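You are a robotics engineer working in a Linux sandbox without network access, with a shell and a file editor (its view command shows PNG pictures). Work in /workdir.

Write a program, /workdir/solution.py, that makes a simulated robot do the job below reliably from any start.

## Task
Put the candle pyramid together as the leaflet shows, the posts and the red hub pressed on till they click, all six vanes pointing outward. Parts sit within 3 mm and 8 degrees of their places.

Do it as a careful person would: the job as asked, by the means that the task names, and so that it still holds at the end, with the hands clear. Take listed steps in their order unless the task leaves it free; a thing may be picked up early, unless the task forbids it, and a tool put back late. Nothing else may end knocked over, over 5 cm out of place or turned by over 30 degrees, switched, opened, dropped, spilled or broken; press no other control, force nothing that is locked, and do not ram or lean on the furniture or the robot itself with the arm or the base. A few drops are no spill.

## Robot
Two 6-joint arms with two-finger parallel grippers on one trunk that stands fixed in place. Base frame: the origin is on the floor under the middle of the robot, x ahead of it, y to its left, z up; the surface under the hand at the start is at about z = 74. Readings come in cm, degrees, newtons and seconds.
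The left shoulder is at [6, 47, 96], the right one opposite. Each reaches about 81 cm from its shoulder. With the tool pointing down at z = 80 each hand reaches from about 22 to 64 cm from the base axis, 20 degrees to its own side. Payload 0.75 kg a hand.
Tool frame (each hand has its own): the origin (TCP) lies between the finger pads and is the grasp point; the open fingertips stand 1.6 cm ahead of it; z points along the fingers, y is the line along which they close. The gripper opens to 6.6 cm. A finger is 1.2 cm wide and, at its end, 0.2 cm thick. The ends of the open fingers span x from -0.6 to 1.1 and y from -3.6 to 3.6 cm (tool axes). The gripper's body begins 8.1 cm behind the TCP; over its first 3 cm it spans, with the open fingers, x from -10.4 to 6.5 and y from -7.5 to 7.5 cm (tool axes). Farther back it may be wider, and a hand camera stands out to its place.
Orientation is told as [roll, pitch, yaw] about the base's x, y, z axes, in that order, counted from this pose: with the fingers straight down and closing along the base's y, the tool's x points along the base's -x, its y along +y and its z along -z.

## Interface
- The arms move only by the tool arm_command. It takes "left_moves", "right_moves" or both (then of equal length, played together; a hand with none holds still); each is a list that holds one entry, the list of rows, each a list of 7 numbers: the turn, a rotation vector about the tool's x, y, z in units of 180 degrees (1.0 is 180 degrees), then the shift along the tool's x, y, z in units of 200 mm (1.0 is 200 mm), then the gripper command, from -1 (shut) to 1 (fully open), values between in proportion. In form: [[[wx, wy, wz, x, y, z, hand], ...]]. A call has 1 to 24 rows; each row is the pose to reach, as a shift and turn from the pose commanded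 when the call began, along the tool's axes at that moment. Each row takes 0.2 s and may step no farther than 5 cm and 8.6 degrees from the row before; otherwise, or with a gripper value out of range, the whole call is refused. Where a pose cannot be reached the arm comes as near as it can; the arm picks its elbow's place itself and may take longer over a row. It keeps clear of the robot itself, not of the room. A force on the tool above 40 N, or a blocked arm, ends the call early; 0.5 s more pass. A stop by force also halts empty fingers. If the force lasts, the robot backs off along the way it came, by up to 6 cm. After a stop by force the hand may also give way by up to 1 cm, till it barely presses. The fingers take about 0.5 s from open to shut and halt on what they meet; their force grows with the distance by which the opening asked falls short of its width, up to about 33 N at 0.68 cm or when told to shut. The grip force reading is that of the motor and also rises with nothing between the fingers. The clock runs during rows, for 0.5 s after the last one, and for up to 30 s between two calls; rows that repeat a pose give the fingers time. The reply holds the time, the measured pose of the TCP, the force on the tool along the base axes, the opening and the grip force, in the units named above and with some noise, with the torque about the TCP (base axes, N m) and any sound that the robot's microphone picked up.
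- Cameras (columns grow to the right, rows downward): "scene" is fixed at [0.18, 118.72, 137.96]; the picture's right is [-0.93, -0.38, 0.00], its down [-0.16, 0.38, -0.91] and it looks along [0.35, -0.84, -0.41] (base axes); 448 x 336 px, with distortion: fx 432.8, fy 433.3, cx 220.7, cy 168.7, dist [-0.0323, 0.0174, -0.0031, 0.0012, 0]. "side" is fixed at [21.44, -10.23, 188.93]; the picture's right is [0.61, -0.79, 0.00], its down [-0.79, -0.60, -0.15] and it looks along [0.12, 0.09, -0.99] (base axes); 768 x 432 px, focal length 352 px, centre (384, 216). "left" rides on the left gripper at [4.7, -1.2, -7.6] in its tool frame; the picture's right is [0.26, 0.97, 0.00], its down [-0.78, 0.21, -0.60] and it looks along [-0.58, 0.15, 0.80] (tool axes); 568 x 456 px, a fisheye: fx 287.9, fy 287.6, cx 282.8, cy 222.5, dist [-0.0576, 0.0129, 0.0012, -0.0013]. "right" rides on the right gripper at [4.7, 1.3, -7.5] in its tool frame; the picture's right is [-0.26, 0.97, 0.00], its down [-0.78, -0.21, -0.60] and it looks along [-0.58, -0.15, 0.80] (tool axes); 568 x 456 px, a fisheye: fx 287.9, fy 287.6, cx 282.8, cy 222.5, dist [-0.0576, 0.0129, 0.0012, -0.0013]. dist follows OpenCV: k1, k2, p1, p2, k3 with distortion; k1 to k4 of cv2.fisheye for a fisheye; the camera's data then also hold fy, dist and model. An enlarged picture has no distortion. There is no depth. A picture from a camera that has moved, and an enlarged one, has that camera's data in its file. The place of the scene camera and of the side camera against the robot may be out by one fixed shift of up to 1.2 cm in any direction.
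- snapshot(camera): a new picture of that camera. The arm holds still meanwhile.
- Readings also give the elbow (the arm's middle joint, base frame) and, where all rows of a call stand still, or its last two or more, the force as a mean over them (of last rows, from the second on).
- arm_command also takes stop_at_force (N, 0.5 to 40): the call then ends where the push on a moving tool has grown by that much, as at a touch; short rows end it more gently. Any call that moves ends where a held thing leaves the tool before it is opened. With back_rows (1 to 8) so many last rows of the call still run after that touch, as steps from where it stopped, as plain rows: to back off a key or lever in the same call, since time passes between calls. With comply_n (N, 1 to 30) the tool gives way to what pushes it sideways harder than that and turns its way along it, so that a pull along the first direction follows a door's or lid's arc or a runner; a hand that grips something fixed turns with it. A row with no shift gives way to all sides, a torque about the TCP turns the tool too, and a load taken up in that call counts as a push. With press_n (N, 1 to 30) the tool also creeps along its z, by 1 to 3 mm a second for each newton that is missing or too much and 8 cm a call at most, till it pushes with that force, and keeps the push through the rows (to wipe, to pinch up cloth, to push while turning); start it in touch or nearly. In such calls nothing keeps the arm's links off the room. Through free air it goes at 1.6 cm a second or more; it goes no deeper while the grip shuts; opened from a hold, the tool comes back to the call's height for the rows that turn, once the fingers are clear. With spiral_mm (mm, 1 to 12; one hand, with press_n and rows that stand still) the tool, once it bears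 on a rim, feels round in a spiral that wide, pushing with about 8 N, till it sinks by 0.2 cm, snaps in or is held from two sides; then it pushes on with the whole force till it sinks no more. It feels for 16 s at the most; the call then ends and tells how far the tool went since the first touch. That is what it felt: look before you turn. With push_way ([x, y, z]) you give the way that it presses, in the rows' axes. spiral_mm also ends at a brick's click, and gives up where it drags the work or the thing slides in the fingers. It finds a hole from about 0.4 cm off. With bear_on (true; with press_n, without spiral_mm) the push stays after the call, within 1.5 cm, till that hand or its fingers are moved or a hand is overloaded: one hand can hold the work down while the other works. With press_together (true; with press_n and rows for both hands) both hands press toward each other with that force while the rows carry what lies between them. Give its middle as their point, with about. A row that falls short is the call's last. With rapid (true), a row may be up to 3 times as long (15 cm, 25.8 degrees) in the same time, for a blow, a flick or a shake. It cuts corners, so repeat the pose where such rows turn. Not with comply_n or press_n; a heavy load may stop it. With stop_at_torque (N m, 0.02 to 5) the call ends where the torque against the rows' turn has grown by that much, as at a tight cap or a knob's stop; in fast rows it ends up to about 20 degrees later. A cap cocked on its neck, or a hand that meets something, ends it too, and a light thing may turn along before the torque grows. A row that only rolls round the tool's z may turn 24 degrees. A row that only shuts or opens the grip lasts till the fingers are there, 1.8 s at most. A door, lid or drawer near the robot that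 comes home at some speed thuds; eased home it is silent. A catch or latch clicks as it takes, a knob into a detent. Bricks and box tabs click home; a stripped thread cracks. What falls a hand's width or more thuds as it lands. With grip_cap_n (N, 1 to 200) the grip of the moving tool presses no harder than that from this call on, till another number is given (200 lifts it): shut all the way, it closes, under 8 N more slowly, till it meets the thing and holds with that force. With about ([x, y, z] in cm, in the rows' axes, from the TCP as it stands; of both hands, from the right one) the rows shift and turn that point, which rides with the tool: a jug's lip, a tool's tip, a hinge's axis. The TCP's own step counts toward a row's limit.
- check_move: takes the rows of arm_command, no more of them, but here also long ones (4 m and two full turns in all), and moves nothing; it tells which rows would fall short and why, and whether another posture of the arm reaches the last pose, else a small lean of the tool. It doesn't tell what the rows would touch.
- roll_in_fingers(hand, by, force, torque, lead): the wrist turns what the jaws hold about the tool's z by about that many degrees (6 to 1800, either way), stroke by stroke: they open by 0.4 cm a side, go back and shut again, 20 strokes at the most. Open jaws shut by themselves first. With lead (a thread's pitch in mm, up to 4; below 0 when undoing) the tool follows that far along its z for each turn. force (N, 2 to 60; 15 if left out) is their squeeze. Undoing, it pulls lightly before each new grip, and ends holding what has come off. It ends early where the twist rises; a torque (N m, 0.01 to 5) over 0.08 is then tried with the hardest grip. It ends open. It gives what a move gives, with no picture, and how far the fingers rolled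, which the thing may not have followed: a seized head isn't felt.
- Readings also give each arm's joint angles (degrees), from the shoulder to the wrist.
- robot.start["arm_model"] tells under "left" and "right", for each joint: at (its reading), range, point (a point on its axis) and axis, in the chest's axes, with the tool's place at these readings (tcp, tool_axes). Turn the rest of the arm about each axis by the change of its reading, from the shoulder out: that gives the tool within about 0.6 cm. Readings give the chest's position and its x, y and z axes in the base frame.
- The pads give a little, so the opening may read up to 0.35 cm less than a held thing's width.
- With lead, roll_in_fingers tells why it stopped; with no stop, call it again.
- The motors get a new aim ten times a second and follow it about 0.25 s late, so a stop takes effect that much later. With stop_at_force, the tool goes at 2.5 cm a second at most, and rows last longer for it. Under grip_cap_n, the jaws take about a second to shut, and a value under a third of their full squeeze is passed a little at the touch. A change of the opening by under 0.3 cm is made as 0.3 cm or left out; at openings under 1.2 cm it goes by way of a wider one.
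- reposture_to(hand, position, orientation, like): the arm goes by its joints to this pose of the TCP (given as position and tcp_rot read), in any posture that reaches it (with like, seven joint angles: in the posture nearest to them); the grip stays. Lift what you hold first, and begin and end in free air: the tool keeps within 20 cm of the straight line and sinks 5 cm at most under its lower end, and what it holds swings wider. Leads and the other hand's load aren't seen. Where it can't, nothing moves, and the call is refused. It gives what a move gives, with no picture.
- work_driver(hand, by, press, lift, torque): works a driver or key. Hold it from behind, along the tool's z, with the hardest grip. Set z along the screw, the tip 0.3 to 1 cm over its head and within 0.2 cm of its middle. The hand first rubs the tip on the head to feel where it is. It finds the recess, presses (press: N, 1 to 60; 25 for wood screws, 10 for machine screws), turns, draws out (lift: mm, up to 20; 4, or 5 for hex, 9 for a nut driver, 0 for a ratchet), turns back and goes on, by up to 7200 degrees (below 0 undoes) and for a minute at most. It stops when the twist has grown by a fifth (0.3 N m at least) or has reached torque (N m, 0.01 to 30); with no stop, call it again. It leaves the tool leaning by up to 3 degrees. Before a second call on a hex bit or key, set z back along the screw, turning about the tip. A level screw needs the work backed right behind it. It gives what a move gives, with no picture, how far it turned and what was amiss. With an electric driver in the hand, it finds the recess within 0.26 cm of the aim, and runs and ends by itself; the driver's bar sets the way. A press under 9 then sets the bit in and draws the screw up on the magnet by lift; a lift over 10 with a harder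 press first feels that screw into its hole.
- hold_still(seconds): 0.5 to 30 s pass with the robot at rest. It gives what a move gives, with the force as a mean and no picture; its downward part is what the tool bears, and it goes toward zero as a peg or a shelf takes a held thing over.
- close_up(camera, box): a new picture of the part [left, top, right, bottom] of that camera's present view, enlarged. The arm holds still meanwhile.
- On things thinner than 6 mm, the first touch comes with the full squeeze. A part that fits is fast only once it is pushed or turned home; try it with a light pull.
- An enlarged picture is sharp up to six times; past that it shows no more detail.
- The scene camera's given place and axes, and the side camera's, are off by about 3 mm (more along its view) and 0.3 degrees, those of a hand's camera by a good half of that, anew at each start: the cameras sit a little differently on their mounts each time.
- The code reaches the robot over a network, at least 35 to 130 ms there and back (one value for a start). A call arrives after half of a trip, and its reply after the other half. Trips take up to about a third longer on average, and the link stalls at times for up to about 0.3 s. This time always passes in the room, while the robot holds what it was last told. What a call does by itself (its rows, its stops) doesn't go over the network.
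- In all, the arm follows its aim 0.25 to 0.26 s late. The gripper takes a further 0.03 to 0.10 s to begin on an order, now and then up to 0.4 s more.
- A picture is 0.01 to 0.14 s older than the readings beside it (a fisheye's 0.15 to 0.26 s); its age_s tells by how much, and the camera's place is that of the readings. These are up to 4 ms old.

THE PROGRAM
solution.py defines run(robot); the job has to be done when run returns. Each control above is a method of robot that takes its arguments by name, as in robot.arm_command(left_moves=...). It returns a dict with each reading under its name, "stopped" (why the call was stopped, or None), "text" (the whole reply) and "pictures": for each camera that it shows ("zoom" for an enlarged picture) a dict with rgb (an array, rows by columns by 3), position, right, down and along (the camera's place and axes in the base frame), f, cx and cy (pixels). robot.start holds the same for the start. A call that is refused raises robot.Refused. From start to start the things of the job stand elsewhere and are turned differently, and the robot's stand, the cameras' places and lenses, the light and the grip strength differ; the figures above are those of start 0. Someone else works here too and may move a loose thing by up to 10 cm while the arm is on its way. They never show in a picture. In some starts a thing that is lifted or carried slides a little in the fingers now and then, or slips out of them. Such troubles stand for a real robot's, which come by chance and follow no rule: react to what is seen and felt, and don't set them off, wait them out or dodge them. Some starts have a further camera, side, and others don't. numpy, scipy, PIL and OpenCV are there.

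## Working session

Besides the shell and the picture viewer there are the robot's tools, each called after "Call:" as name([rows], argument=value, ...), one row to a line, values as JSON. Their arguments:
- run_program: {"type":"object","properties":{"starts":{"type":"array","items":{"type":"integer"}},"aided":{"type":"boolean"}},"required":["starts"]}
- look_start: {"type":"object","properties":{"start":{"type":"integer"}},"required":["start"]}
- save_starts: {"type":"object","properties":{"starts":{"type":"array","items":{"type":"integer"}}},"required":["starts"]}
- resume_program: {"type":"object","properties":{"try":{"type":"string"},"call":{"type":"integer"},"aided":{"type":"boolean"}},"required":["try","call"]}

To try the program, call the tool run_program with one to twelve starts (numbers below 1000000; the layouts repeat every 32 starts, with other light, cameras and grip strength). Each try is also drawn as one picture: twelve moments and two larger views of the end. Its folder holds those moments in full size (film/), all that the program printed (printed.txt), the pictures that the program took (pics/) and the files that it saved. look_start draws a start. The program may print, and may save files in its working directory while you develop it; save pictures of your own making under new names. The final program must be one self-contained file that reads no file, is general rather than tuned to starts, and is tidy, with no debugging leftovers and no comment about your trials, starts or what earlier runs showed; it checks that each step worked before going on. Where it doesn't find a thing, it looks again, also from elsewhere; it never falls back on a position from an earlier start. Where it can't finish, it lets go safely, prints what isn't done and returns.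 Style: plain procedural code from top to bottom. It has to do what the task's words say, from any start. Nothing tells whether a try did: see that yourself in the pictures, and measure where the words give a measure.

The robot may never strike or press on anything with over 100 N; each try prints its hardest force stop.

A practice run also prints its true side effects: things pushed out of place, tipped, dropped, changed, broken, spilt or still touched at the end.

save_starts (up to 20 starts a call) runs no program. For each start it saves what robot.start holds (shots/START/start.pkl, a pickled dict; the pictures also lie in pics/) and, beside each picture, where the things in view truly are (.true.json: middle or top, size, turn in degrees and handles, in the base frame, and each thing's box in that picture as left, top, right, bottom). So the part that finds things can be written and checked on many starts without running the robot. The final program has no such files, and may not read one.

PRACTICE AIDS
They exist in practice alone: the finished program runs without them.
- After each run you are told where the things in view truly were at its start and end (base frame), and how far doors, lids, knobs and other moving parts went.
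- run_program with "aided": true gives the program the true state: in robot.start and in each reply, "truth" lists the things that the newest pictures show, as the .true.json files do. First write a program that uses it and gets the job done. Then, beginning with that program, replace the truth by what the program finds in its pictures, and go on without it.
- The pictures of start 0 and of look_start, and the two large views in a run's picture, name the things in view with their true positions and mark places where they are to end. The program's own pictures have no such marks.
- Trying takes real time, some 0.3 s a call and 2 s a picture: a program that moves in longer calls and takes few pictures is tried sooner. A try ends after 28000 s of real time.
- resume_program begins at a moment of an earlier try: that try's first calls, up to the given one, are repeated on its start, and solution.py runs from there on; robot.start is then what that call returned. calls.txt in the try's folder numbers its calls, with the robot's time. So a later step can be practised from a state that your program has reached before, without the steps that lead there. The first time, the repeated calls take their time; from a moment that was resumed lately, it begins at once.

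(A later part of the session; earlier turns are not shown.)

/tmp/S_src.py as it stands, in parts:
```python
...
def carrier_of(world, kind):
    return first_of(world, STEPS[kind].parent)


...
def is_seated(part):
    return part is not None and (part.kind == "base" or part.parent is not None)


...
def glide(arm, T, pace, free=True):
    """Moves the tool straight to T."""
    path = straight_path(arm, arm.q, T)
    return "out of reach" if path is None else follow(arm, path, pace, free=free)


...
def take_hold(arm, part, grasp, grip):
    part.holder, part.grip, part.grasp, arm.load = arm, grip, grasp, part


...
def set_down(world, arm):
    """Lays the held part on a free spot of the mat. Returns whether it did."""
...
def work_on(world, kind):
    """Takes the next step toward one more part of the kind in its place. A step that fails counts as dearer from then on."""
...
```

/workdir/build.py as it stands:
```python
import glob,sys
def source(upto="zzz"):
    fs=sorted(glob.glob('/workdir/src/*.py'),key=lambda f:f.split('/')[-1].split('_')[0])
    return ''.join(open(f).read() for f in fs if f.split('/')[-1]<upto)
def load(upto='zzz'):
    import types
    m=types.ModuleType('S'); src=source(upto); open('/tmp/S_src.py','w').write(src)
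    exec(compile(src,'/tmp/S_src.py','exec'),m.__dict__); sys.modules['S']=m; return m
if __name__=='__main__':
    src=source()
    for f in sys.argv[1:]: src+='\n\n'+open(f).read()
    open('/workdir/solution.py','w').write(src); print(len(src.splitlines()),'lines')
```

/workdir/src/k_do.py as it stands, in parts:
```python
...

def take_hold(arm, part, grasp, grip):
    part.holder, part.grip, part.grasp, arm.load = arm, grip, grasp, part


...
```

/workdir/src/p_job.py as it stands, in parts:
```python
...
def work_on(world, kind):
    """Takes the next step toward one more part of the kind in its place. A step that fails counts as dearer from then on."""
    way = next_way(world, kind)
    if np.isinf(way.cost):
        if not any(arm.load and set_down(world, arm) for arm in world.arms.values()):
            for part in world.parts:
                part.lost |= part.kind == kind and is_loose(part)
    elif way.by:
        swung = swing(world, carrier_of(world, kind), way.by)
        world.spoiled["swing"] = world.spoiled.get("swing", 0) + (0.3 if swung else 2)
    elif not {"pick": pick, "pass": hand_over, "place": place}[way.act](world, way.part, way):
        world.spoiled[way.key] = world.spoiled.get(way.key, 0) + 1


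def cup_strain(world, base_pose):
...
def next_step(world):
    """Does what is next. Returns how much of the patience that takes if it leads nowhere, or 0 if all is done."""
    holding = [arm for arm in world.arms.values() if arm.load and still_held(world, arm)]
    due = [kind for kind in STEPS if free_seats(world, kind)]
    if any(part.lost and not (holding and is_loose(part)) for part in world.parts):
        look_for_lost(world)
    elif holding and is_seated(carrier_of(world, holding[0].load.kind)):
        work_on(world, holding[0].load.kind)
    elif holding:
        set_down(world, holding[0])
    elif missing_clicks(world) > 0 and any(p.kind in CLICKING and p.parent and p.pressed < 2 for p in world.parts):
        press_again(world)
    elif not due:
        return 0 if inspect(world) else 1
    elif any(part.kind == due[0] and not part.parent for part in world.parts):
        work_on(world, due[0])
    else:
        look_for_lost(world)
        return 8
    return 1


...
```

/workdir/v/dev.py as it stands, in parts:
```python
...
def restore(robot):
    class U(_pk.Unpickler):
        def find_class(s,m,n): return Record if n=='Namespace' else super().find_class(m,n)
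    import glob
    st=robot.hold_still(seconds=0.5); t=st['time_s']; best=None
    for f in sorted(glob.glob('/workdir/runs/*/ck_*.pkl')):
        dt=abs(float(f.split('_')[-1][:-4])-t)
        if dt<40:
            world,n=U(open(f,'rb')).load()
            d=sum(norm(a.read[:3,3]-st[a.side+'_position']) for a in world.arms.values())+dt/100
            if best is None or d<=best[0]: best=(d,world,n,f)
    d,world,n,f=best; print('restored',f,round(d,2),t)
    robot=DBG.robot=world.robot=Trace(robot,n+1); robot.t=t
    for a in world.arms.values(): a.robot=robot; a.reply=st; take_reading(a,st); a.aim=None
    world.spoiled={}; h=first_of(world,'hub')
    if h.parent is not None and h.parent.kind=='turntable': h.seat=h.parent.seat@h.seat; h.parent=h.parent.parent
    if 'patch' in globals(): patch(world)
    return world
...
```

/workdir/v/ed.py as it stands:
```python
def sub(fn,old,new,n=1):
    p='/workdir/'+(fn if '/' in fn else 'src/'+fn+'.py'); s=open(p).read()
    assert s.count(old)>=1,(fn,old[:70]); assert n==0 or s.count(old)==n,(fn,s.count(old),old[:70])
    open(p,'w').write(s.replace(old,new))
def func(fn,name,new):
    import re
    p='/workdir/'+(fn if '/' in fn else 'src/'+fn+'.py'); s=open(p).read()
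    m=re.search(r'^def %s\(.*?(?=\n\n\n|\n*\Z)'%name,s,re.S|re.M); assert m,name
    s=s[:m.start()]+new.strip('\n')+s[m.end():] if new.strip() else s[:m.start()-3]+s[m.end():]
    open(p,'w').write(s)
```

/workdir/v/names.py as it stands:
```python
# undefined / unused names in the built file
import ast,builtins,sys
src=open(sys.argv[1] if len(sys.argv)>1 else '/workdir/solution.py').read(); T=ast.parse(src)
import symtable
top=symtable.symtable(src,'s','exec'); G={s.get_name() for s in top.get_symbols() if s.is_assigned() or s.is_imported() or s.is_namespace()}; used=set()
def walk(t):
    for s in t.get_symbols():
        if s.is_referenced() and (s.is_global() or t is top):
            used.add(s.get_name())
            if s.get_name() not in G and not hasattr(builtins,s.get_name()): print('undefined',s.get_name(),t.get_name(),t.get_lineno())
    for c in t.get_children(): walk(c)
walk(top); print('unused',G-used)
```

```bash
cd /workdir; cat > /tmp/e.py <<'E'
from ed import *
sub('p_job','''        world.spoiled[way.key] = world.spoiled.get(way.key, 0) + 1
''','''        world.spoiled[way.key] = world.spoiled.get(way.key, 0) + 1
        way.part.failures += 1
''')
sub('p_job','''    elif holding and is_seated(carrier_of(world, holding[0].load.kind)):
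        work_on(world, holding[0].load.kind)
    elif holding:
        set_down(world, holding[0])
''','''    elif holding and holding[0].load.failures < 5 and is_seated(carrier_of(world, holding[0].load.kind)):
        work_on(world, holding[0].load.kind)
    elif holding:
        holding[0].load.failures = 0
        set_down(world, holding[0])
''')
sub('k_do','''    take_hold(arm, part, grasp, grip)
    glide(''','''    take_hold(arm, part, grasp, grip)
    part.failures = 0
    glide(''')
sub('v/dev.py',"    world.spoiled={}; h=","    for p in world.parts: p.failures=0\n    world.spoiled={}; h=")
E
./py /tmp/e.py; grep -n "def new_part" -A4 src/*.py; cat src/i2_find.py
```

```text
src/i2_find.py:173:def new_part(kind, pose):
src/i2_find.py-174-    return Record(kind=kind, pose=pose, parent=None, holder=None, lost=False, pressed=0)


# ------------------------------------------------------ finding parts on the table

CELL, LAYER = 0.3, 0.45
FIELD_CORNER, FIELD_SIZE = np.array([12.0, -72.0]), (20, 280, 450)
FIELD_PAINTS = range(7)


def leaning(*tilts):
    return [turn(tilt * EY) for tilt in tilts]


# How many to look for, the main paint, the ways in which it may lie, its turns about the vertical,
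# and how far above the table it may rest.
LYING = {
    "leaflet": (1, "white", leaning(0), range(-30, 31, 3), [0]),
    "wide rack": (5, "rack", leaning(0), range(0, 180, 5), [0]),
    "long rack": (2, "rack", leaning(0), range(0, 180, 5), [0]),
    "turntable": (1, "white", leaning(0, 20, 107), range(0, 360, 15), [0.2, 2.4]),
    "tree": (3, "green", leaning(0, 80, 102), range(0, 360, 20), [0, 1.2, 2.4]),
    "post": (3, "wood", leaning(0, 10, 80, 90), range(0, 360, 8), [0.2, 2.4]),
    "crown": (1, "brown", leaning(0) + [turn(tilt * EY) @ turn(a * EZ) for tilt in (12, 165) for a in (0, 60)],
              range(0, 360, 10), [0, 2.4]),
    "hub": (1, "red", leaning(0, 20, 143, 180), range(0, 360, 30), [0, 2.4]),
    "vane": (6, "wood", [R @ turn(roll * EX) for R in leaning(-13, 0, 13) for roll in range(-180, 180, 26)],
             range(0, 360, 12), [0, 0.9, 2.4]),
    "candle": (3, "red", leaning(0, 75, 90, 105), range(0, 360, 15), [0, 2.4]),
}
RACKS = ("wide rack", "long rack")
LEAST_SCORE = {"leaflet": 0.42, "wide rack": 0.35, "long rack": 0.35, "turntable": 0.42, "tree": 0.42, "post": 0.38,
               "crown": 0.55, "hub": 0.5, "vane": 0.54, "candle": 0.61}


def mask_fingers(view):
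    for corners in finger_corners(view.opening):
        cv2.fillConvexPoly(view.blind, cv2.convexHull(project(view, apply(view.tool, corners)).astype(np.int32)), 1)


def paint_field(views, floor):
    """For each cell of the room over a floor, and each paint, how well the views agree that it has that paint."""
    sums = np.zeros(FIELD_SIZE + (8,), np.float32)
    for view in views:
        seen = 1 - cv2.resize(view.blind, None, fx=0.5, fy=0.5, interpolation=cv2.INTER_AREA).astype(np.float32)
        maps = np.stack([image * seen for image in paint_maps(view, FIELD_PAINTS)] + [seen], -1)
        to_pixels = np.array([[view.f, 0, view.centre[0] - 0.5], [0, view.f, view.centre[1] - 0.5], [0, 0, 2]]) @ view.pose[:3, :3].T
        cells = np.stack(np.meshgrid(*map(np.arange, FIELD_SIZE[1:]), indexing="ij"), -1) * CELL + FIELD_CORNER
        local = np.dstack([cells, np.full(FIELD_SIZE[1:], floor)]) - view.pose[:3, 3]
        weight = (np.clip((75 - norm(local, axis=2)) / 30, 0, 1) * (local @ view.pose[:3, 2] > 10)).astype(np.float32)
        for k, layer in enumerate(sums):
            H = to_pixels @ np.column_stack([CELL * EY, CELL * EX, np.r_[FIELD_CORNER, floor + k * LAYER] - view.pose[:3, 3]])
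            layer += weight[..., None] * cv2.warpPerspective(maps, H, FIELD_SIZE[:0:-1], flags=cv2.INTER_LINEAR | cv2.WARP_INVERSE_MAP)
    sums /= sums[..., 7:] + 0.3
    return np.moveaxis(sums, -1, 0)


def probes(kind, R, lift):
    """Points in and beside a part that rests in an attitude, with their paints and weights, and the part's pose."""
    T = frame(-R @ MIDDLES[kind], R)
    T = shifted(T, (lift - apply(T, SOLIDS[kind].corners)[:, 2].min()) * EZ)
    S, eye = placed(SHAPES[kind], T), 500 * EZ
    edges = S.edges[S.edges[:, 13] < 2]
    inner = np.vstack([np.c_[edges[:, :3] - 0.17 * (edges[:, 6:9] + edges[:, 9:12]), edges[:, 12]], S.flanks[:, [0, 1, 2, 8]]])
    rows = outline(S, eye)
    outer = np.c_[rows[:, :3] + 0.6 * unit(rows[:, 6:9] * [1, 1, 0]), rows[:, 9]][rows[:, 10] == 0]
    outer = outer[~hidden(outer[:, :3] - 30 * EZ, eye, S.pieces)]
    groups = []
    for points, count, weight in ((inner, 40, 1), (outer, 24, -0.6)):
        points = points[(points[:, 2] < (FIELD_SIZE[0] - 1) * LAYER) & (points[:, 3] < len(FIELD_PAINTS))]
        points = points[np.unique((points[:, :3] / 0.4).round(), axis=0, return_index=True)[1]]
        if len(points):
            chosen = np.random.default_rng(0).permutation(np.linspace(0, len(points) - 1, count).astype(int))
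            groups.append(np.c_[points[chosen], np.full(count, weight / count)])
    return np.vstack(groups), T


def mat_of(field):
    """The corners of the mat."""
    bare = cv2.morphologyEx((field[PAINTS.index("mat"), 0] > 0.5).astype(np.uint8), cv2.MORPH_OPEN, np.ones((9, 9)))
    cells = np.argwhere(bare)
    return FIELD_CORNER + CELL * np.array([cells.min(0), cells.max(0)])


def stands(T):
    return T[2, 2] > 0.995


def proposals(world, field, kind):
    """Poses in which a part would fill cells of its paint and have none beside it, the best first."""
    _, paint, attitudes, yaws, lifts = LYING[kind]
    likely = cv2.dilate(field[PAINTS.index(paint)].max(0), np.ones((3, 3)))
    for part in world.parts:
        if is_loose(part) and not part.lost and LYING[part.kind][1] == paint:
            for corners in SOLIDS[part.kind].bodies:
                cells = (apply(part.pose, corners)[:, :2] - FIELD_CORNER) / CELL
                cv2.fillConvexPoly(likely, cv2.convexHull(cells[:, ::-1].round().astype(np.int32)), 0)
    seeds = np.argwhere(likely[::2, ::2] > 0.55) * 2
    places = FIELD_CORNER + CELL * seeds
    seeds = seeds[(places > world.mat[0] - 3).all(1) & (places < world.mat[1] + [20, 3]).all(1)]
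    strides, flat, found = np.array(field.strides) // field.itemsize, field.ravel("K"), []
    for R in attitudes:
        for lift in lifts:
            points, T = probes(kind, R, lift)
            usual = stands(R) and lift == lifts[0]
            for yaw in yaws[:1] if kind in ROUND and stands(R) else yaws:
                cells = (apply(spin(yaw * EZ), points[:, :3]) / [CELL, CELL, LAYER]).round().astype(int)
                offsets = np.c_[points[:, 3].astype(int), cells[:, [2, 0, 1]]] @ strides
                spots = seeds[flat.take(seeds @ strides[2:] + offsets[:8, None], mode="clip").mean(0) > 0.4]
                scores = points[:, 4] @ flat.take(spots @ strides[2:] + offsets[:, None], mode="clip")
                for k in np.argsort(-scores)[:40 if usual else 12]:
                    found.append((scores[k] + 0.1 * usual, spots[k], yaw, T))
    found.sort(key=lambda entry: -entry[0])
    return np.array([frame([*(FIELD_CORNER + spot * CELL), world.table], turn(yaw * EZ)) @ T
                     for score, spot, yaw, T in found[:6000] if score > 0.25]).reshape(-1, 4, 4)


def overlaps(kind, T, parts):
    """Whether a part in this pose would reach deep into one of the parts."""
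    cloud = apply(T, SOLIDS[kind].cloud).astype(np.float32)
    for part in parts:
        planes, local = SOLIDS[part.kind].planes, apply(inv(pose_of(part)), cloud[::3])
        if norm(local.mean(0)) < 35:
            depth = (planes[..., :3] @ local.T + planes[..., 3:]).max(1).min(0)
            if (depth < (0.4 if part.kind == kind else -0.2)).mean() > (0.03 if kind in RACKS and part.kind in RACKS else 0.35):
                return True
    return False


def best_fit(world, views, kind, starts, known):
    """The best fit of a part, from several starting poses, to the nearest views."""
    middle, spot = MIDDLES[kind], apply(starts[0], MIDDLES[kind])
    views = [view for view in views if kind == "leaflet" or in_sight(view, project(view, spot))]
    views = sorted(views, key=lambda view: norm(view.pose[:3, 3] - spot))[:8]
    others = np.concatenate([np.zeros((0, SIDES + 4, 4))] + [SOLIDS[p.kind].planes @ inv(pose_of(p)) for p in known
                                                            if norm(pose_of(p)[:3, 3] - spot) < 16])
    slack = (10, 10, 10, 0.7, 0.7, 0.7) if kind in STEPS else (0.1, 0.1, 5, 1, 1, 0.05)

    def fitted(T):
        return fit(views, [guess(SHAPES[kind], T, slack, middle, others)], (12, 8, 5, 3, 2), most=250)

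    fits = [fitted(T) for T in starts]
    best = max(fits, key=lambda g: g.score)
    if kind == "vane":
        fits.append(fitted(best.pose @ frame(2.36 * EZ) @ spin(180 * EX)))
    if kind in ("post", "candle", "crown") and best.pose[2, 2] ** 2 > 0.9:
        upright = probes(kind, np.eye(3), LYING[kind][4][0])[1]
        R = turn(bearing_of(best.pose[:3, 0]) * EZ)
        fits.append(fitted(frame([*apply(best.pose, middle)[:2], world.table], R) @ upright))
    return max(fits, key=lambda g: g.score + 0.03 * stands(g.pose))


def find(world, views, field, kind, count):
    """Fits of up to so many parts of a kind that are not among the known ones."""
    known, least = [part for part in world.parts if not part.lost], LEAST_SCORE[kind]
    poses, middle = proposals(world, field, kind), MIDDLES[kind]
    marks = np.array([middle, middle + 3 * EZ] + [middle + 3 * EX] * (kind not in ROUND))
    found, tries = [], 2 * count + 6
    while len(poses) and tries and sum(g.score > least + 0.05 for g in found) < count:
        places = marks @ poses[:, :3, :3].transpose(0, 2, 1) + poses[:, None, :3, 3]
        near, starts = norm((places[:, 0] - places[0, 0])[:, :2], axis=1) < 2, []
        for k in [0, *np.flatnonzero(near & (poses[:, 2, 2] > 0.995))[:1], *np.flatnonzero(near)]:
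            if len(starts) < 4 and all(norm(places[k] - places[j], axis=1).max() > 1.6 for j in starts):
                starts.append(k)
        starts, poses = poses[starts], poses[~near]
        if not overlaps(kind, starts[0], known):
            best, tries = best_fit(world, views, kind, starts, known), tries - 1
            if best.score > least and best.views > 2 and not overlaps(kind, best.pose, known):
                found.append(best)
                known.append(new_part(kind, best.pose))
    return sorted(found, key=lambda g: -g.score)[:count]


def new_part(kind, pose):
    return Record(kind=kind, pose=pose, parent=None, holder=None, lost=False, pressed=0)
```

```bash
cd /workdir; cat > /tmp/e.py <<'E'
from ed import *
sub('i2_find','lost=False, pressed=0)','lost=False, pressed=0, failures=0)')
E
./py /tmp/e.py; python3 build.py v/dev.py; python3 v/names.py; rm -f STOP; tar czf /tmp/bak/src_0740.tgz src v/*.py; df -h /workdir | tail -1
```

```text
2659 lines
undefined patch restore 2574
unused {'MEETING_SPOTS', 'run', 'on_level'}
/dev/vda        252G  7.6G   74G  10% /
```

Call:
run_program(starts=[28,29,30,31,50,53,54,56,57,58,35,41])

```text
start 28: the program ran to its end; ended at 1757 s after 941 calls; force stops 5, the hardest at 46 N; side effects: none; picture: runs/040_start28/film.png
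truly, at the start (base frame, cm): pyramid base middle [53.6, -2.3, 75.9], turned 7.0 degrees; turntable middle [65.0, 18.3, 84.2], turned -90.0 degrees; fir tree middle [39.8, 38.7, 77.4], turned -75.0 degrees; candle middle [43.5, -31.3, 77.7], turned -90.0 degrees; fir tree middle [38.2, 13.0, 77.4], turned 179.0 degrees; candle middle [43.5, -36.8, 77.7], turned -90.0 degrees; fir tree middle [52.9, 24.7, 77.4], turned -78.0 degrees; candle middle [43.5, -42.3, 77.7], turned -90.0 degrees; three-armed crown middle [65.7, 33.5, 75.3], turned 84.0 degrees; vane middle [54.7, -32.6, 75.3], turned 27.0 degrees; vane middle [61.0, -22.0, 75.5], turned 74.0 degrees; vane middle [69.0, -23.2, 76.3], turned -90.0 degrees; vane middle [65.0, -45.7, 75.1], turned -132.0 degrees; vane middle [78.1, -31.2, 75.1], turned -54.0 degrees; vane middle [65.3, -34.2, 75.5], turned -138.0 degrees; post middle [46.0, 36.7, 82.4], turned -90.0 degrees
truly, at the end (base frame, cm): pyramid base middle [53.6, -2.3, 75.9], turned 7.0 degrees; turntable middle [53.6, -2.3, 85.2], turned -120.0 degrees; fir tree middle [51.9, 0.5, 80.8], turned -124.0 degrees; candle middle [43.5, -31.3, 77.7], turned -90.0 degrees; fir tree middle [51.9, -5.2, 80.8], turned 142.0 degrees; candle middle [43.5, -36.8, 77.7], turned -90.0 degrees; fir tree middle [56.9, -2.3, 80.8], turned 96.0 degrees; candle middle [43.5, -42.3, 77.7], turned -90.0 degrees; three-armed crown middle [55.3, -2.1, 91.2], turned 7.0 degrees; vane middle [47.5, 1.4, 95.9], turned 149.0 degrees; vane middle [47.3, -5.7, 95.9], turned -152.0 degrees; vane middle [69.0, -23.2, 76.3], turned -90.0 degrees; vane middle [53.7, 4.8, 95.9], turned 89.0 degrees; vane middle [78.1, -31.2, 75.1], turned -54.0 degrees; vane middle [67.2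, -35.3, 75.3], turned -115.0 degrees; post middle [60.8, -1.4, 83.3], turned -129.0 degrees
stopped by request at 12 parts

start 29: the program ran to its end; ended at 1471 s after 816 calls; force stops 0; side effects: none; picture: runs/040_start29/film.png
truly, at the start (base frame, cm): pyramid base middle [46.0, -2.5, 75.9], turned 3.0 degrees; turntable middle [58.8, 15.9, 83.8], turned 85.0 degrees; fir tree middle [47.3, 22.1, 77.4], turned -31.0 degrees; candle middle [33.5, -31.3, 77.7], turned -90.0 degrees; fir tree middle [40.3, 24.2, 77.4], turned 87.0 degrees; candle middle [33.5, -36.8, 77.7], turned -90.0 degrees; fir tree middle [29.7, 0.0, 77.4], turned -9.0 degrees; candle middle [33.5, -42.3, 77.7], turned -90.0 degrees; three-armed crown middle [58.4, 33.2, 75.3], turned -4.0 degrees; vane middle [45.0, -23.2, 76.3], turned -90.0 degrees; vane middle [52.0, -23.2, 76.3], turned -90.0 degrees; vane middle [59.0, -23.2, 76.3], turned -90.0 degrees; vane middle [43.3, -37.3, 75.3], turned -46.0 degrees; vane middle [52.0, -37.7, 76.3], turned -90.0 degrees; vane middle [73.1, -33.9, 75.1], turned -29.0 degrees; post middle [36.0, 36.7, 82.4], turned -90.0 degrees
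truly, at the end (base frame, cm): pyramid base middle [45.9, -2.6, 75.9], turned 1.0 degrees; turntable middle [45.9, -2.6, 85.2], turned -24.0 degrees; fir tree middle [49.0, -4.0, 80.8], turned -92.0 degrees; candle middle [37.1, -2.7, 80.2], turned 2.0 degrees; fir tree middle [43.2, -4.6, 80.8], turned -93.0 degrees; candle middle [50.5, -10.1, 80.2], turned 179.0 degrees; fir tree middle [45.6, 0.7, 80.8], turned -173.0 degrees; candle middle [50.3, 5.1, 80.2], turned 6.0 degrees; three-armed crown middle [45.1, -4.2, 91.2], turned -119.0 degrees; vane middle [52.2, -6.0, 95.9], turned -28.0 degrees; vane middle [46.2, -9.8, 95.9], turned -88.0 degrees; vane middle [52.0, 1.2, 95.9], turned 32.0 degrees; vane middle [39.6, 0.7, 95.9], turned 152.0 degrees; vane middle [39.9, -6.4, 95.9], turned -148.0 degrees; vane middle [45.7, 4.5, 95.9], turned 92.0 degrees; post middle [42.4, -8.9, 83.3], turned -97.0 degrees
The pyramid is put together.

start 30: the program ran to its end; ended at 1693 s after 962 calls; force stops 1, the hardest at 40 N; side effects: none; picture: runs/040_start30/film.png
truly, at the start (base frame, cm): pyramid base middle [52.0, 2.7, 75.9], turned 0.0 degrees; turntable middle [53.6, 19.7, 83.3], turned 89.0 degrees; fir tree middle [35.0, 15.4, 77.4], turned 56.0 degrees; candle middle [38.5, -26.3, 77.7], turned -90.0 degrees; fir tree middle [54.5, 30.5, 77.4], turned -57.0 degrees; candle middle [38.5, -31.8, 77.7], turned -90.0 degrees; fir tree middle [67.7, 5.1, 77.4], turned -99.0 degrees; candle middle [38.5, -37.3, 77.7], turned -90.0 degrees; three-armed crown middle [68.6, 39.6, 75.3], turned 160.0 degrees; vane middle [46.3, -18.2, 75.1], turned 143.0 degrees; vane middle [49.4, -29.5, 75.4], turned -131.0 degrees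; vane middle [59.8, -14.3, 75.5], turned 33.0 degrees; vane middle [50.2, -38.4, 75.1], turned 180.0 degrees; vane middle [75.5, -27.4, 75.1], turned 86.0 degrees; vane middle [66.9, -36.6, 75.1], turned -14.0 degrees; post middle [41.0, 41.7, 82.4], turned -90.0 degrees
truly, at the end (base frame, cm): pyramid base middle [51.9, 2.7, 75.9], turned -1.0 degrees; turntable middle [51.8, 2.7, 85.2], turned 19.0 degrees; fir tree middle [55.0, 3.8, 80.8], turned -37.0 degrees; candle middle [43.1, 2.8, 80.2], turned 20.0 degrees; fir tree middle [51.2, -0.5, 80.8], turned -178.0 degrees; candle middle [56.1, -4.9, 80.2], turned -28.0 degrees; fir tree middle [49.3, 4.9, 80.8], turned -20.0 degrees; candle middle [56.4, 10.2, 80.2], turned 6.0 degrees; three-armed crown middle [51.0, 4.2, 91.2], turned 119.0 degrees; vane middle [45.0, 0.7, 95.9], turned -164.0 degrees; vane middle [53.5, 9.6, 95.9], turned 76.0 degrees; vane middle [46.7, 7.7, 95.9], turned 136.0 degrees; vane middle [58.7, 4.7, 95.9], turned 16.0 degrees; vane middle [50.1, -4.2, 95.9], turned -104.0 degrees; vane middle [57.0, -2.3, 95.9], turned -44.0 degrees; post middle [48.3, 9.0, 83.3], turned -121.0 degrees
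The pyramid is put together.

start 31: the program ran to its end; ended at 1579 s after 858 calls; force stops 0; side effects: none; picture: runs/040_start31/film.png
truly, at the start (base frame, cm): pyramid base middle [43.0, -7.7, 75.9], turned 3.0 degrees; turntable middle [50.0, 13.2, 84.2], turned -90.0 degrees; fir tree middle [26.8, 21.8, 77.4], turned -89.0 degrees; candle middle [28.5, -36.3, 77.7], turned -90.0 degrees; fir tree middle [27.3, 37.1, 77.4], turned -63.0 degrees; candle middle [28.5, -41.8, 77.7], turned -90.0 degrees; fir tree middle [24.9, -2.8, 77.4], turned -21.0 degrees; candle middle [28.5, -47.3, 77.7], turned -90.0 degrees; three-armed crown middle [45.8, 27.4, 75.3], turned -91.0 degrees; vane middle [36.0, -47.1, 75.1], turned 84.0 degrees; vane middle [60.2, -34.3, 75.1], turned -12.0 degrees; vane middle [54.0, -28.2, 76.3], turned -90.0 degrees; vane middle [36.9, -37.1, 75.3], turned -6.0 degrees; vane middle [50.9, -40.9, 75.5], turned 83.0 degrees; vane middle [22.7, -47.1, 75.1], turned 71.0 degrees; post middle [31.0, 31.7, 82.4], turned -90.0 degrees
truly, at the end (base frame, cm): pyramid base middle [42.6, -7.9, 75.9], turned 4.0 degrees; turntable middle [42.6, -8.0, 85.2], turned 108.0 degrees; fir tree middle [41.6, -4.8, 80.8], turned 62.0 degrees; candle middle [33.9, -8.4, 80.2], turned 132.0 degrees; fir tree middle [40.3, -10.4, 80.8], turned 143.0 degrees; candle middle [46.5, -0.1, 80.2], turned -136.0 degrees; fir tree middle [45.8, -8.7, 80.8], turned -72.0 degrees; candle middle [47.5, -15.2, 80.2], turned -157.0 degrees; three-armed crown middle [41.6, -6.6, 91.2], turned 124.0 degrees; vane middle [48.0, -12.6, 95.9], turned -41.0 degrees; vane middle [41.3, -15.0, 95.9], turned -101.0 degrees; vane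 middle [43.9, -0.9, 95.9], turned 79.0 degrees; vane middle [35.8, -10.3, 95.9], turned -161.0 degrees; vane middle [49.3, -5.6, 95.9], turned 19.0 degrees; vane middle [37.2, -3.3, 95.9], turned 139.0 degrees; post middle [49.8, -7.5, 83.3], turned -147.0 degrees
The pyramid is put together.

start 50: the program ran to its end; ended at 1558 s after 868 calls; force stops 0; side effects: none; picture: runs/040_start50/film.png
truly, at the start (base frame, cm): pyramid base middle [50.3, -1.3, 75.9], turned -9.0 degrees; turntable middle [55.0, 18.3, 84.2], turned -90.0 degrees; fir tree middle [31.2, -0.4, 77.4], turned -57.0 degrees; candle middle [33.5, -31.3, 77.7], turned -90.0 degrees; fir tree middle [30.3, -8.4, 77.4], turned -60.0 degrees; candle middle [33.5, -36.8, 77.7], turned -90.0 degrees; fir tree middle [46.1, 14.8, 77.4], turned -138.0 degrees; candle middle [33.5, -42.3, 77.7], turned -90.0 degrees; three-armed crown middle [70.8, 36.9, 75.3], turned 74.0 degrees; vane middle [45.0, -23.2, 76.3], turned -90.0 degrees; vane middle [52.8, -22.3, 75.3], turned 148.0 degrees; vane middle [65.8, -28.2, 75.1], turned -160.0 degrees; vane middle [40.4, -34.5, 75.3], turned 118.0 degrees; vane middle [51.6, -41.8, 75.1], turned -122.0 degrees; vane middle [71.1, -36.1, 75.1], turned 173.0 degrees; post middle [36.0, 36.7, 82.4], turned -90.0 degrees
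truly, at the end (base frame, cm): pyramid base middle [50.7, -1.9, 75.9], turned -11.0 degrees; turntable middle [50.7, -1.9, 85.2], turned 102.0 degrees; fir tree middle [53.8, -3.0, 80.8], turned 166.0 degrees; candle middle [53.5, -10.2, 80.2], turned 48.0 degrees; fir tree middle [50.0, 1.4, 80.8], turned 124.0 degrees; candle middle [42.0, -0.2, 80.2], turned 67.0 degrees; fir tree middle [48.1, -4.1, 80.8], turned -51.0 degrees; candle middle [56.5, 4.7, 80.2], turned -23.0 degrees; three-armed crown middle [52.3, -2.3, 91.2], turned -11.0 degrees; vane middle [54.7, 4.0, 95.9], turned 55.0 degrees; vane middle [47.6, 4.6, 95.9], turned 115.0 degrees; vane middle [46.6, -7.8, 95.9], turned -125.0 degrees; vane middle [53.7, -8.4, 95.9], turned -65.0 degrees; vane middle [57.8, -2.5, 95.9], turned -5.0 degrees; vane middle [43.5, -1.3, 95.9], turned 175.0 degrees; post middle [48.4, 4.9, 83.3], turned -116.0 degrees
The pyramid is put together.

start 53: the program ran to its end; ended at 1686 s after 929 calls; force stops 0; side effects: none; picture: runs/040_start53/film.png
truly, at the start (base frame, cm): pyramid base middle [47.0, -2.3, 75.9], turned 0.0 degrees; turntable middle [58.6, 16.9, 83.8], turned 162.0 degrees; fir tree middle [47.1, 17.8, 77.4], turned -45.0 degrees; candle middle [33.5, -31.3, 77.7], turned -90.0 degrees; fir tree middle [31.8, -4.6, 77.4], turned -68.0 degrees; candle middle [33.5, -36.8, 77.7], turned -90.0 degrees; fir tree middle [43.6, 33.2, 77.4], turned 77.0 degrees; candle middle [33.5, -42.3, 77.7], turned -90.0 degrees; three-armed crown middle [57.5, 33.8, 75.3], turned 9.0 degrees; vane middle [45.0, -23.2, 76.3], turned -90.0 degrees; vane middle [63.9, -1.4, 75.1], turned 91.0 degrees; vane middle [57.1,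 -26.5, 75.2], turned 4.0 degrees; vane middle [65.8, -42.0, 75.1], turned -37.0 degrees; vane middle [39.2, -40.1, 75.1], turned -114.0 degrees; vane middle [48.8, -34.9, 75.5], turned 26.0 degrees; post middle [36.0, 36.7, 82.4], turned -90.0 degrees
truly, at the end (base frame, cm): pyramid base middle [47.0, -2.3, 75.9], turned 0.0 degrees; turntable middle [46.9, -2.3, 85.2], turned 34.0 degrees; fir tree middle [43.9, -0.9, 80.8], turned -147.0 degrees; candle middle [33.5, -31.3, 77.7], turned -90.0 degrees; fir tree middle [49.7, -0.4, 80.8], turned -142.0 degrees; candle middle [33.5, -36.8, 77.7], turned -90.0 degrees; fir tree middle [47.1, -5.6, 80.8], turned 4.0 degrees; candle middle [33.5, -42.3, 77.7], turned -90.0 degrees; three-armed crown middle [48.6, -2.3, 91.2], turned 0.0 degrees; vane middle [41.1, -6.4, 95.9], turned -145.0 degrees; vane middle [65.9, 0.4, 75.1], turned 88.0 degrees; vane middle [46.3, 4.8, 95.9], turned 95.0 degrees; vane middle [52.8, 1.8, 95.9], turned 35.0 degrees; vane middle [53.4, -5.3, 95.9], turned -25.0 degrees; vane middle [40.4, 0.7, 95.9], turned 155.0 degrees; post middle [43.3, -8.5, 83.3], turned -106.0 degrees
Not done: 1 x vane, 3 x candle

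start 54: the program ran to its end; ended at 1754 s after 921 calls; force stops 0; side effects: none; picture: runs/040_start54/film.png
truly, at the start (base frame, cm): pyramid base middle [42.4, -7.5, 75.9], turned 7.0 degrees; turntable middle [55.0, 13.2, 84.2], turned -90.0 degrees; fir tree middle [25.7, -15.8, 77.4], turned 1.0 degrees; candle middle [33.5, -36.3, 77.7], turned -90.0 degrees; fir tree middle [30.0, 22.2, 77.4], turned 122.0 degrees; candle middle [33.5, -41.8, 77.7], turned -90.0 degrees; fir tree middle [41.0, 8.6, 77.4], turned -143.0 degrees; candle middle [33.5, -47.3, 77.7], turned -90.0 degrees; three-armed crown middle [55.8, 29.8, 75.3], turned -95.0 degrees; vane middle [45.0, -28.2, 76.3], turned -90.0 degrees; vane middle [52.0, -28.2, 76.3], turned -90.0 degrees; vane middle [59.0, -28.2, 76.3], turned -90.0 degrees; vane middle [43.7, -46.6, 75.1], turned 30.0 degrees; vane middle [77.6, -39.2, 75.1], turned 100.0 degrees; vane middle [58.7, -41.6, 75.5], turned 75.0 degrees; post middle [36.0, 31.7, 82.4], turned -90.0 degrees
truly, at the end (base frame, cm): pyramid base middle [42.3, -7.3, 75.9], turned 8.0 degrees; turntable middle [42.3, -7.3, 85.2], turned 62.0 degrees; fir tree middle [43.9, -4.4, 80.8], turned 77.0 degrees; candle middle [33.5, -36.3, 77.7], turned -90.0 degrees; fir tree middle [39.0, -7.4, 80.8], turned 76.0 degrees; candle middle [33.5, -41.8, 77.7], turned -90.0 degrees; fir tree middle [44.1, -10.2, 80.8], turned -23.0 degrees; candle middle [33.5, -47.3, 77.7], turned -90.0 degrees; three-armed crown middle [41.6, -8.9, 91.2], turned -112.0 degrees; vane middle [45.5, -1.0, 95.9], turned 63.0 degrees; vane middle [49.4, -6.9, 95.9], turned 3.0 degrees; vane middle [46.2, -13.3, 95.9], turned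 -57.0 degrees; vane middle [39.1, -13.7, 95.9], turned -117.0 degrees; vane middle [35.2, -7.8, 95.9], turned -177.0 degrees; vane middle [29.0, -16.1, 75.1], turned 134.0 degrees; post middle [49.5, -6.3, 83.3], turned -144.0 degrees
Not done: 2 x tree, 1 x vane, 3 x candle

start 56: the program ran to its end; ended at 1900 s after 1014 calls; force stops 0; side effects: none; picture: runs/040_start56/film.png
truly, at the start (base frame, cm): pyramid base middle [42.0, -2.3, 75.9], turned 0.0 degrees; turntable middle [50.0, 18.2, 84.2], turned -90.0 degrees; fir tree middle [40.5, 25.4, 77.4], turned -147.0 degrees; candle middle [28.5, -31.3, 77.7], turned -90.0 degrees; fir tree middle [39.9, 12.0, 77.4], turned -175.0 degrees; candle middle [28.5, -36.8, 77.7], turned -90.0 degrees; fir tree middle [42.6, 37.0, 77.4], turned 16.0 degrees; candle middle [28.5, -42.3, 77.7], turned -90.0 degrees; three-armed crown middle [59.0, 36.3, 75.3], turned 37.0 degrees; vane middle [57.3, -36.6, 75.3], turned 151.0 degrees; vane middle [47.0, -23.2, 76.3], turned -90.0 degrees; vane middle [45.8, -42.8, 75.1], turned -68.0 degrees; vane middle [55.2, -20.6, 75.4], turned -91.0 degrees; vane middle [35.5, -42.0, 75.1], turned 137.0 degrees; vane middle [25.2, -8.8, 75.1], turned 99.0 degrees; post middle [31.0, 36.7, 82.4], turned -90.0 degrees
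truly, at the end (base frame, cm): pyramid base middle [41.8, -1.0, 75.9], turned 7.0 degrees; turntable middle [41.8, -1.1, 85.2], turned 43.0 degrees; fir tree middle [44.2, 1.1, 80.8], turned -70.0 degrees; candle middle [45.3, 7.0, 80.2], turned -44.0 degrees; fir tree middle [38.6, -0.1, 80.8], turned 94.0 degrees; candle middle [33.1, -2.1, 80.2], turned 106.0 degrees; fir tree middle [42.5, -4.3, 80.8], turned -167.0 degrees; candle middle [47.1, -8.1, 80.2], turned -174.0 degrees; three-armed crown middle [43.5, -0.8, 91.2], turned 7.0 degrees; vane middle [42.5, 6.0, 95.9], turned 84.0 degrees; vane middle [47.6, -5.3, 95.9], turned -36.0 degrees; vane middle [36.0, 3.1, 95.9], turned 144.0 degrees; vane middle [48.3, 1.9, 95.9], turned 24.0 degrees; vane middle [41.1, -8.2, 95.9], turned -96.0 degrees; vane middle [35.3, -4.0, 95.9], turned -156.0 degrees; post middle [39.0, -7.6, 83.3], turned -83.0 degrees
The pyramid is put together.

start 57: the program ran to its end; ended at 1733 s after 952 calls; force stops 0; side effects: none; picture: runs/040_start57/film.png
truly, at the start (base frame, cm): pyramid base middle [50.4, 2.2, 75.9], turned 1.0 degrees; turntable middle [55.0, 23.2, 84.2], turned -90.0 degrees; fir tree middle [28.0, 5.8, 77.4], turned 176.0 degrees; candle middle [33.5, -26.3, 77.7], turned -90.0 degrees; fir tree middle [34.3, 3.3, 77.4], turned -95.0 degrees; candle middle [33.5, -31.8, 77.7], turned -90.0 degrees; fir tree middle [28.1, 38.7, 77.4], turned -14.0 degrees; candle middle [33.5, -37.3, 77.7], turned -90.0 degrees; three-armed crown middle [50.5, 39.3, 75.3], turned -17.0 degrees; vane middle [49.2, -17.8, 75.6], turned 95.0 degrees; vane middle [76.2, -28.1, 75.3], turned 58.0 degrees; vane middle [59.6, -17.6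, 75.5], turned 66.0 degrees; vane middle [45.0, -32.7, 76.3], turned -90.0 degrees; vane middle [54.4, -28.8, 75.4], turned -97.0 degrees; vane middle [53.9, -40.5, 75.1], turned 155.0 degrees; post middle [36.0, 41.7, 82.4], turned -90.0 degrees
truly, at the end (base frame, cm): pyramid base middle [50.3, 2.0, 75.9], turned -1.0 degrees; turntable middle [50.3, 2.0, 85.2], turned 52.0 degrees; fir tree middle [52.3, 4.6, 80.8], turned -66.0 degrees; candle middle [41.6, 2.1, 80.2], turned -10.0 degrees; fir tree middle [51.6, -1.1, 80.8], turned 133.0 degrees; candle middle [54.7, -5.7, 80.2], turned 79.0 degrees; fir tree middle [47.0, 2.4, 80.8], turned 149.0 degrees; candle middle [54.9, 9.5, 80.2], turned -30.0 degrees; three-armed crown middle [49.4, 0.5, 91.2], turned -121.0 degrees; vane middle [51.6, 9.0, 95.9], turned 80.0 degrees; vane middle [49.1, -5.1, 95.9], turned -100.0 degrees; vane middle [43.6, -0.5, 95.9], turned -160.0 degrees; vane middle [44.8, 6.6, 95.9], turned 140.0 degrees; vane middle [57.0, 4.4, 95.9], turned 20.0 degrees; vane middle [55.8, -2.6, 95.9], turned -40.0 degrees; post middle [57.5, 1.9, 83.3], turned -122.0 degrees
The pyramid is put together.

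start 58: the program ran to its end; ended at 2000 s after 1141 calls; force stops 0; side effects: none; picture: runs/040_start58/film.png
truly, at the start (base frame, cm): pyramid base middle [53.6, 3.1, 75.9], turned 4.0 degrees; turntable middle [60.0, 23.3, 84.2], turned -90.0 degrees; fir tree middle [34.9, 7.7, 77.4], turned -48.0 degrees; candle middle [38.5, -26.3, 77.7], turned -90.0 degrees; fir tree middle [34.8, -4.3, 77.4], turned -136.0 degrees; candle middle [38.5, -31.8, 77.7], turned -90.0 degrees; fir tree middle [37.5, 13.9, 77.4], turned -80.0 degrees; candle middle [38.5, -37.3, 77.7], turned -90.0 degrees; three-armed crown middle [55.6, 38.1, 75.3], turned 80.0 degrees; vane middle [71.5, -24.7, 75.1], turned -69.0 degrees; vane middle [60.7, -19.7, 75.3], turned -19.0 degrees; vane middle [48.8, -16.1, 75.2], turned -58.0 degrees; vane middle [57.8, -37.2, 75.1], turned 151.0 degrees; vane middle [45.8, -39.9, 75.3], turned -123.0 degrees; vane middle [49.3, -24.1, 75.1], turned 177.0 degrees; post middle [41.0, 41.7, 82.4], turned -90.0 degrees
truly, at the end (base frame, cm): pyramid base middle [50.1, 4.5, 75.9], turned 2.0 degrees; turntable middle [50.1, 4.5, 85.2], turned 79.0 degrees; fir tree middle [50.8, 7.8, 80.8], turned 108.0 degrees; candle middle [41.3, 4.2, 80.2], turned 15.0 degrees; fir tree middle [16.8, 2.6, 5.8], turned 55.0 degrees; candle middle [54.8, -2.9, 80.2], turned 31.0 degrees; fir tree middle [52.6, 2.4, 80.8], turned 80.0 degrees; candle middle [54.2, 12.3, 80.2], turned 10.0 degrees; three-armed crown middle [51.9, 4.6, 91.2], turned 2.0 degrees; vane middle [49.1, 11.6, 95.9], turned 98.0 degrees; vane middle [51.2, -2.5, 95.9], turned -82.0 degrees; vane middle [55.7, 9.0, 95.9], turned 38.0 degrees; vane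 middle [43.5, 7.2, 95.9], turned 158.0 degrees; vane middle [56.8, 1.9, 95.9], turned -22.0 degrees; vane middle [44.5, 0.1, 95.9], turned -142.0 degrees; post middle [57.3, 4.8, 83.3], turned -131.0 degrees
stopped by request at 18 parts

start 35: the program ran to its end; ended at 1742 s after 959 calls; force stops 0; side effects: none; picture: runs/040_start35/film.png
truly, at the start (base frame, cm): pyramid base middle [55.0, -11.3, 75.9], turned 177.0 degrees; turntable middle [60.0, 8.3, 84.2], turned -90.0 degrees; fir tree middle [35.5, 19.6, 77.4], turned -6.0 degrees; candle middle [38.5, -41.3, 77.7], turned -90.0 degrees; fir tree middle [39.7, -11.8, 77.4], turned 145.0 degrees; candle middle [38.5, -46.8, 77.7], turned -90.0 degrees; fir tree middle [49.5, 4.0, 77.4], turned -54.0 degrees; candle middle [38.5, -52.3, 77.7], turned -90.0 degrees; three-armed crown middle [57.0, 25.8, 75.3], turned 151.0 degrees; vane middle [33.8, -30.6, 75.3], turned -97.0 degrees; vane middle [48.9, -54.3, 75.1], turned -146.0 degrees; vane middle [63.4, -34.8, 75.1], turned 133.0 degrees; vane middle [50.5, -43.3, 75.5], turned -115.0 degrees; vane middle [57.0, -47.7, 76.3], turned -90.0 degrees; vane middle [66.6, -49.6, 75.3], turned 159.0 degrees; post middle [41.0, 26.7, 82.4], turned -90.0 degrees
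truly, at the end (base frame, cm): pyramid base middle [53.6, -8.4, 75.9], turned 140.0 degrees; turntable middle [53.6, -8.4, 85.2], turned 92.0 degrees; fir tree middle [50.8, -10.2, 80.8], turned 178.0 degrees; candle middle [45.4, -11.4, 80.2], turned -10.0 degrees; fir tree middle [56.5, -9.9, 80.8], turned -89.0 degrees; candle middle [60.4, -14.0, 80.2], turned 30.0 degrees; fir tree middle [53.4, -5.1, 80.8], turned 139.0 degrees; candle middle [55.1, 0.3, 80.2], turned 40.0 degrees; three-armed crown middle [52.3, -7.3, 91.2], turned 140.0 degrees; vane middle [55.6, -1.5, 95.9], turned 74.0 degrees; vane middle [48.6, -3.2, 95.9], turned 134.0 degrees; vane middle [51.7, -15.3, 95.9], turned -106.0 degrees; vane middle [46.7, -10.1, 95.9], turned -166.0 degrees; vane middle [60.5, -6.6, 95.9], turned 14.0 degrees; vane middle [58.6, -13.5, 95.9], turned -46.0 degrees; post middle [52.4, -15.5, 83.3], turned 172.0 degrees
The pyramid is put together.

start 41: the program ran to its end; ended at 601 s after 352 calls; force stops 0; side effects: none; picture: runs/040_start41/film.png
truly, at the start (base frame, cm): pyramid base middle [44.9, 2.5, 75.9], turned 8.0 degrees; turntable middle [60.0, 23.2, 84.2], turned -90.0 degrees; fir tree middle [62.4, 12.4, 77.4], turned -84.0 degrees; candle middle [38.5, -26.3, 77.7], turned -90.0 degrees; fir tree middle [32.2, 26.5, 77.4], turned 43.0 degrees; candle middle [38.5, -31.8, 77.7], turned -90.0 degrees; fir tree middle [64.4, -0.7, 77.4], turned -140.0 degrees; candle middle [38.5, -37.3, 77.7], turned -90.0 degrees; three-armed crown middle [53.0, 40.1, 75.3], turned 102.0 degrees; vane middle [41.0, -43.6, 75.1], turned -171.0 degrees; vane middle [55.5, -18.5, 75.5], turned 60.0 degrees; vane middle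 [64.3, -11.5, 75.5], turned -96.0 degrees; vane middle [50.0, -32.7, 76.3], turned -90.0 degrees; vane middle [74.0, -25.7, 75.1], turned 93.0 degrees; vane middle [70.0, -37.0, 75.1], turned 43.0 degrees; post middle [41.0, 41.7, 82.4], turned -90.0 degrees
truly, at the end (base frame, cm): pyramid base middle [44.9, 2.5, 75.9], turned 8.0 degrees; turntable middle [44.9, 2.5, 85.2], turned -112.0 degrees; fir tree middle [43.7, -0.5, 80.8], turned -37.0 degrees; candle middle [38.5, -26.3, 77.7], turned -90.0 degrees; fir tree middle [42.8, 5.1, 80.8], turned 73.0 degrees; candle middle [38.5, -31.8, 77.7], turned -90.0 degrees; fir tree middle [62.4, -8.3, 75.2], turned -3.0 degrees; candle middle [38.5, -37.3, 77.7], turned -90.0 degrees; three-armed crown middle [53.0, 40.1, 75.3], turned 102.0 degrees; vane middle [41.0, -43.6, 75.1], turned -171.0 degrees; vane middle [55.5, -18.5, 75.5], turned 60.0 degrees; vane middle [64.3, -11.5, 75.5], turned -96.0 degrees; vane middle [50.0, -32.7, 76.3], turned -90.0 degrees; vane middle [74.0, -25.7, 75.1], turned 93.0 degrees; vane middle [70.0, -37.0, 75.1], turned 43.0 degrees; post middle [41.0, 41.7, 82.4], turned -90.0 degrees
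Not done: 1 x tree, 3 x post, 1 x crown, 1 x hub, 6 x vane, 3 x candle
```

```bash
cd /workdir; cat > v/seq.sh <<'E'
for r in "$@"; do echo -n "$(basename $r): "; grep -E "^\[[0-9]+ [0-9]+s\] ((pick|hand_over|place|swing|set_down|look_for_lost|press_again|inspect) |.*heard.*(pop|thud))" $r/log.txt | awk '{a=$3; ok=($5=="True"||$5=="1"||$6=="True"||$4=="True"); s=substr(a,1,2); if(a=="hand_over")s="h"; if(a=="pick")s="p"; if(a=="place")s=toupper(substr($4,1,2)); if(a=="look_for_lost"){s="LOOK";ok=1}; if($0~/heard.*pop/){s="POP";ok=1}; if($0~/heard.*thud/){s="THUD";ok=1}; if(!ok||s~/LOOK|POP|THUD|se|pr/) s=s (ok?"":"!") substr($1,2); printf "%s ", s}'; echo; done
E
chmod +x v/seq.sh; v/seq.sh runs/040_start*; cat v/sum.sh; cat v/L
```

```text
040_start28: p TU p TR p TR p TR p PO p PO p PO p CR p HU p!415 p h h VA p!484 p!490 p!497 p h sw VA p!560 p!567 p!576 p!585 p!591 p!599 p!609 p!615 p!622 p!630 p!636 p!646 p!656 p!659 p h h VA sw p!738 p!747 p h!759 h!770 LOOK818 p LOOK837 p h!859 LOOK941 
040_start29: p TU p TR p TR sw p TR p PO p PO p PO p CR p HU p VA p VA p sw VA p h VA sw p VA sw p h VA p CA p CA p h CA in 
040_start30: p TU p TR p TR p LOOK183 LOOK191 p TR p PO p PO p PO p CR p HU p h VA p h h h VA sw p h h h VA p h h VA sw p h h VA sw sw p h h VA p CA p CA p h CA in 
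040_start31: p TU p TR p TR p TR p PO p PO p PO p CR p HU p VA p VA p h VA sw p h VA sw p h VA sw p h h VA p CA p CA p h CA in 
040_start35: sw sw p TU p TR p TR p TR p PO p h PO p PO p CR p HU p VA p h h VA p h h VA p h h VA sw p h h VA sw p h h h h VA p CA p CA p h CA in 
040_start41: p TU p TR p TR p THUD179 TR!179 LOOK195 LOOK206 LOOK223 LOOK231 LOOK239 LOOK250 LOOK260 LOOK274 LOOK284 LOOK300 LOOK308 LOOK316 LOOK329 LOOK340 LOOK351 
040_start50: p TU p TR p TR p TR p PO p PO pr!295 p PO p CR p HU p VA p h VA p h VA!512 VA!518 h h VA sw p h sw VA sw p h VA sw p h VA p CA p CA p h CA in 
040_start53: p TU p TR p sw TR sw p TR p PO p PO p PO p CR p HU p VA p h VA sw p h VA p h h VA sw p h VA sw sw p!789 LOOK799 LOOK807 LOOK815 LOOK823 LOOK834 LOOK845 LOOK853 LOOK862 LOOK871 LOOK880 LOOK888 LOOK896 LOOK904 LOOK916 LOOK927 
040_start54: p TU p TR p TR p sw TR p PO p PO p PO p CR p HU p VA p VA!475 p VA p VA p!551 LOOK644 p h THUD690 VA sw p h h h sw sw h VA LOOK874 sw p!891 LOOK917 p!918 p!918 p!918 p!918 p!918 p!918 p!918 p!918 p!918 p!918 p!918 p!918 p!918 p!918 p!918 p!918 p!918 p!918 p!918 p!918 p!918 
040_start56: p TU p TR p!176 LOOK185 p TR sw p TR p PO p PO p PO p CR p HU p VA p h h VA p h VA!620 p VA p se675 LOOK685 p h h VA p h h h VA sw p!843 p h VA p CA p CA p h CA in 
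040_start57: p TU p TR p TR p TR p PO p PO p PO p CR p HU p h h VA sw p h h VA p h VA sw p VA sw p!621 p h h VA sw p!698 LOOK706 p h h h h h h VA p CA p CA p h CA in 
040_start58: p TU p TR p TR p sw TR p PO p PO p PO p CR p HU p h h VA p h VA p h VA sw p h VA sw p h!639 h VA sw p h h h VA p CA p CA p h CA in!917 p!921 LOOK932 p TR!998 THUD1000 se!1000 LOOK1141 
#!/bin/bash
# trouble lines of the logs
for f in "$@"; do echo "--- $f"; grep -v ' : \|heard: snap' $f/log.txt | grep 'False\|STOP=[^N]\|heard\|NOT SEEN\|failed\|NO WAY\|look_for\|set_down\|press_again\|inspect\|follow:' | cut -c1-${W:-170} | head -${N:-14}; done
#!/bin/bash
awk -F'[][ ]' -v a=$2 -v b=$3 '$2>=a && $2<=b' /workdir/runs/$1/log.txt | cut -c1-${W:-160}
```

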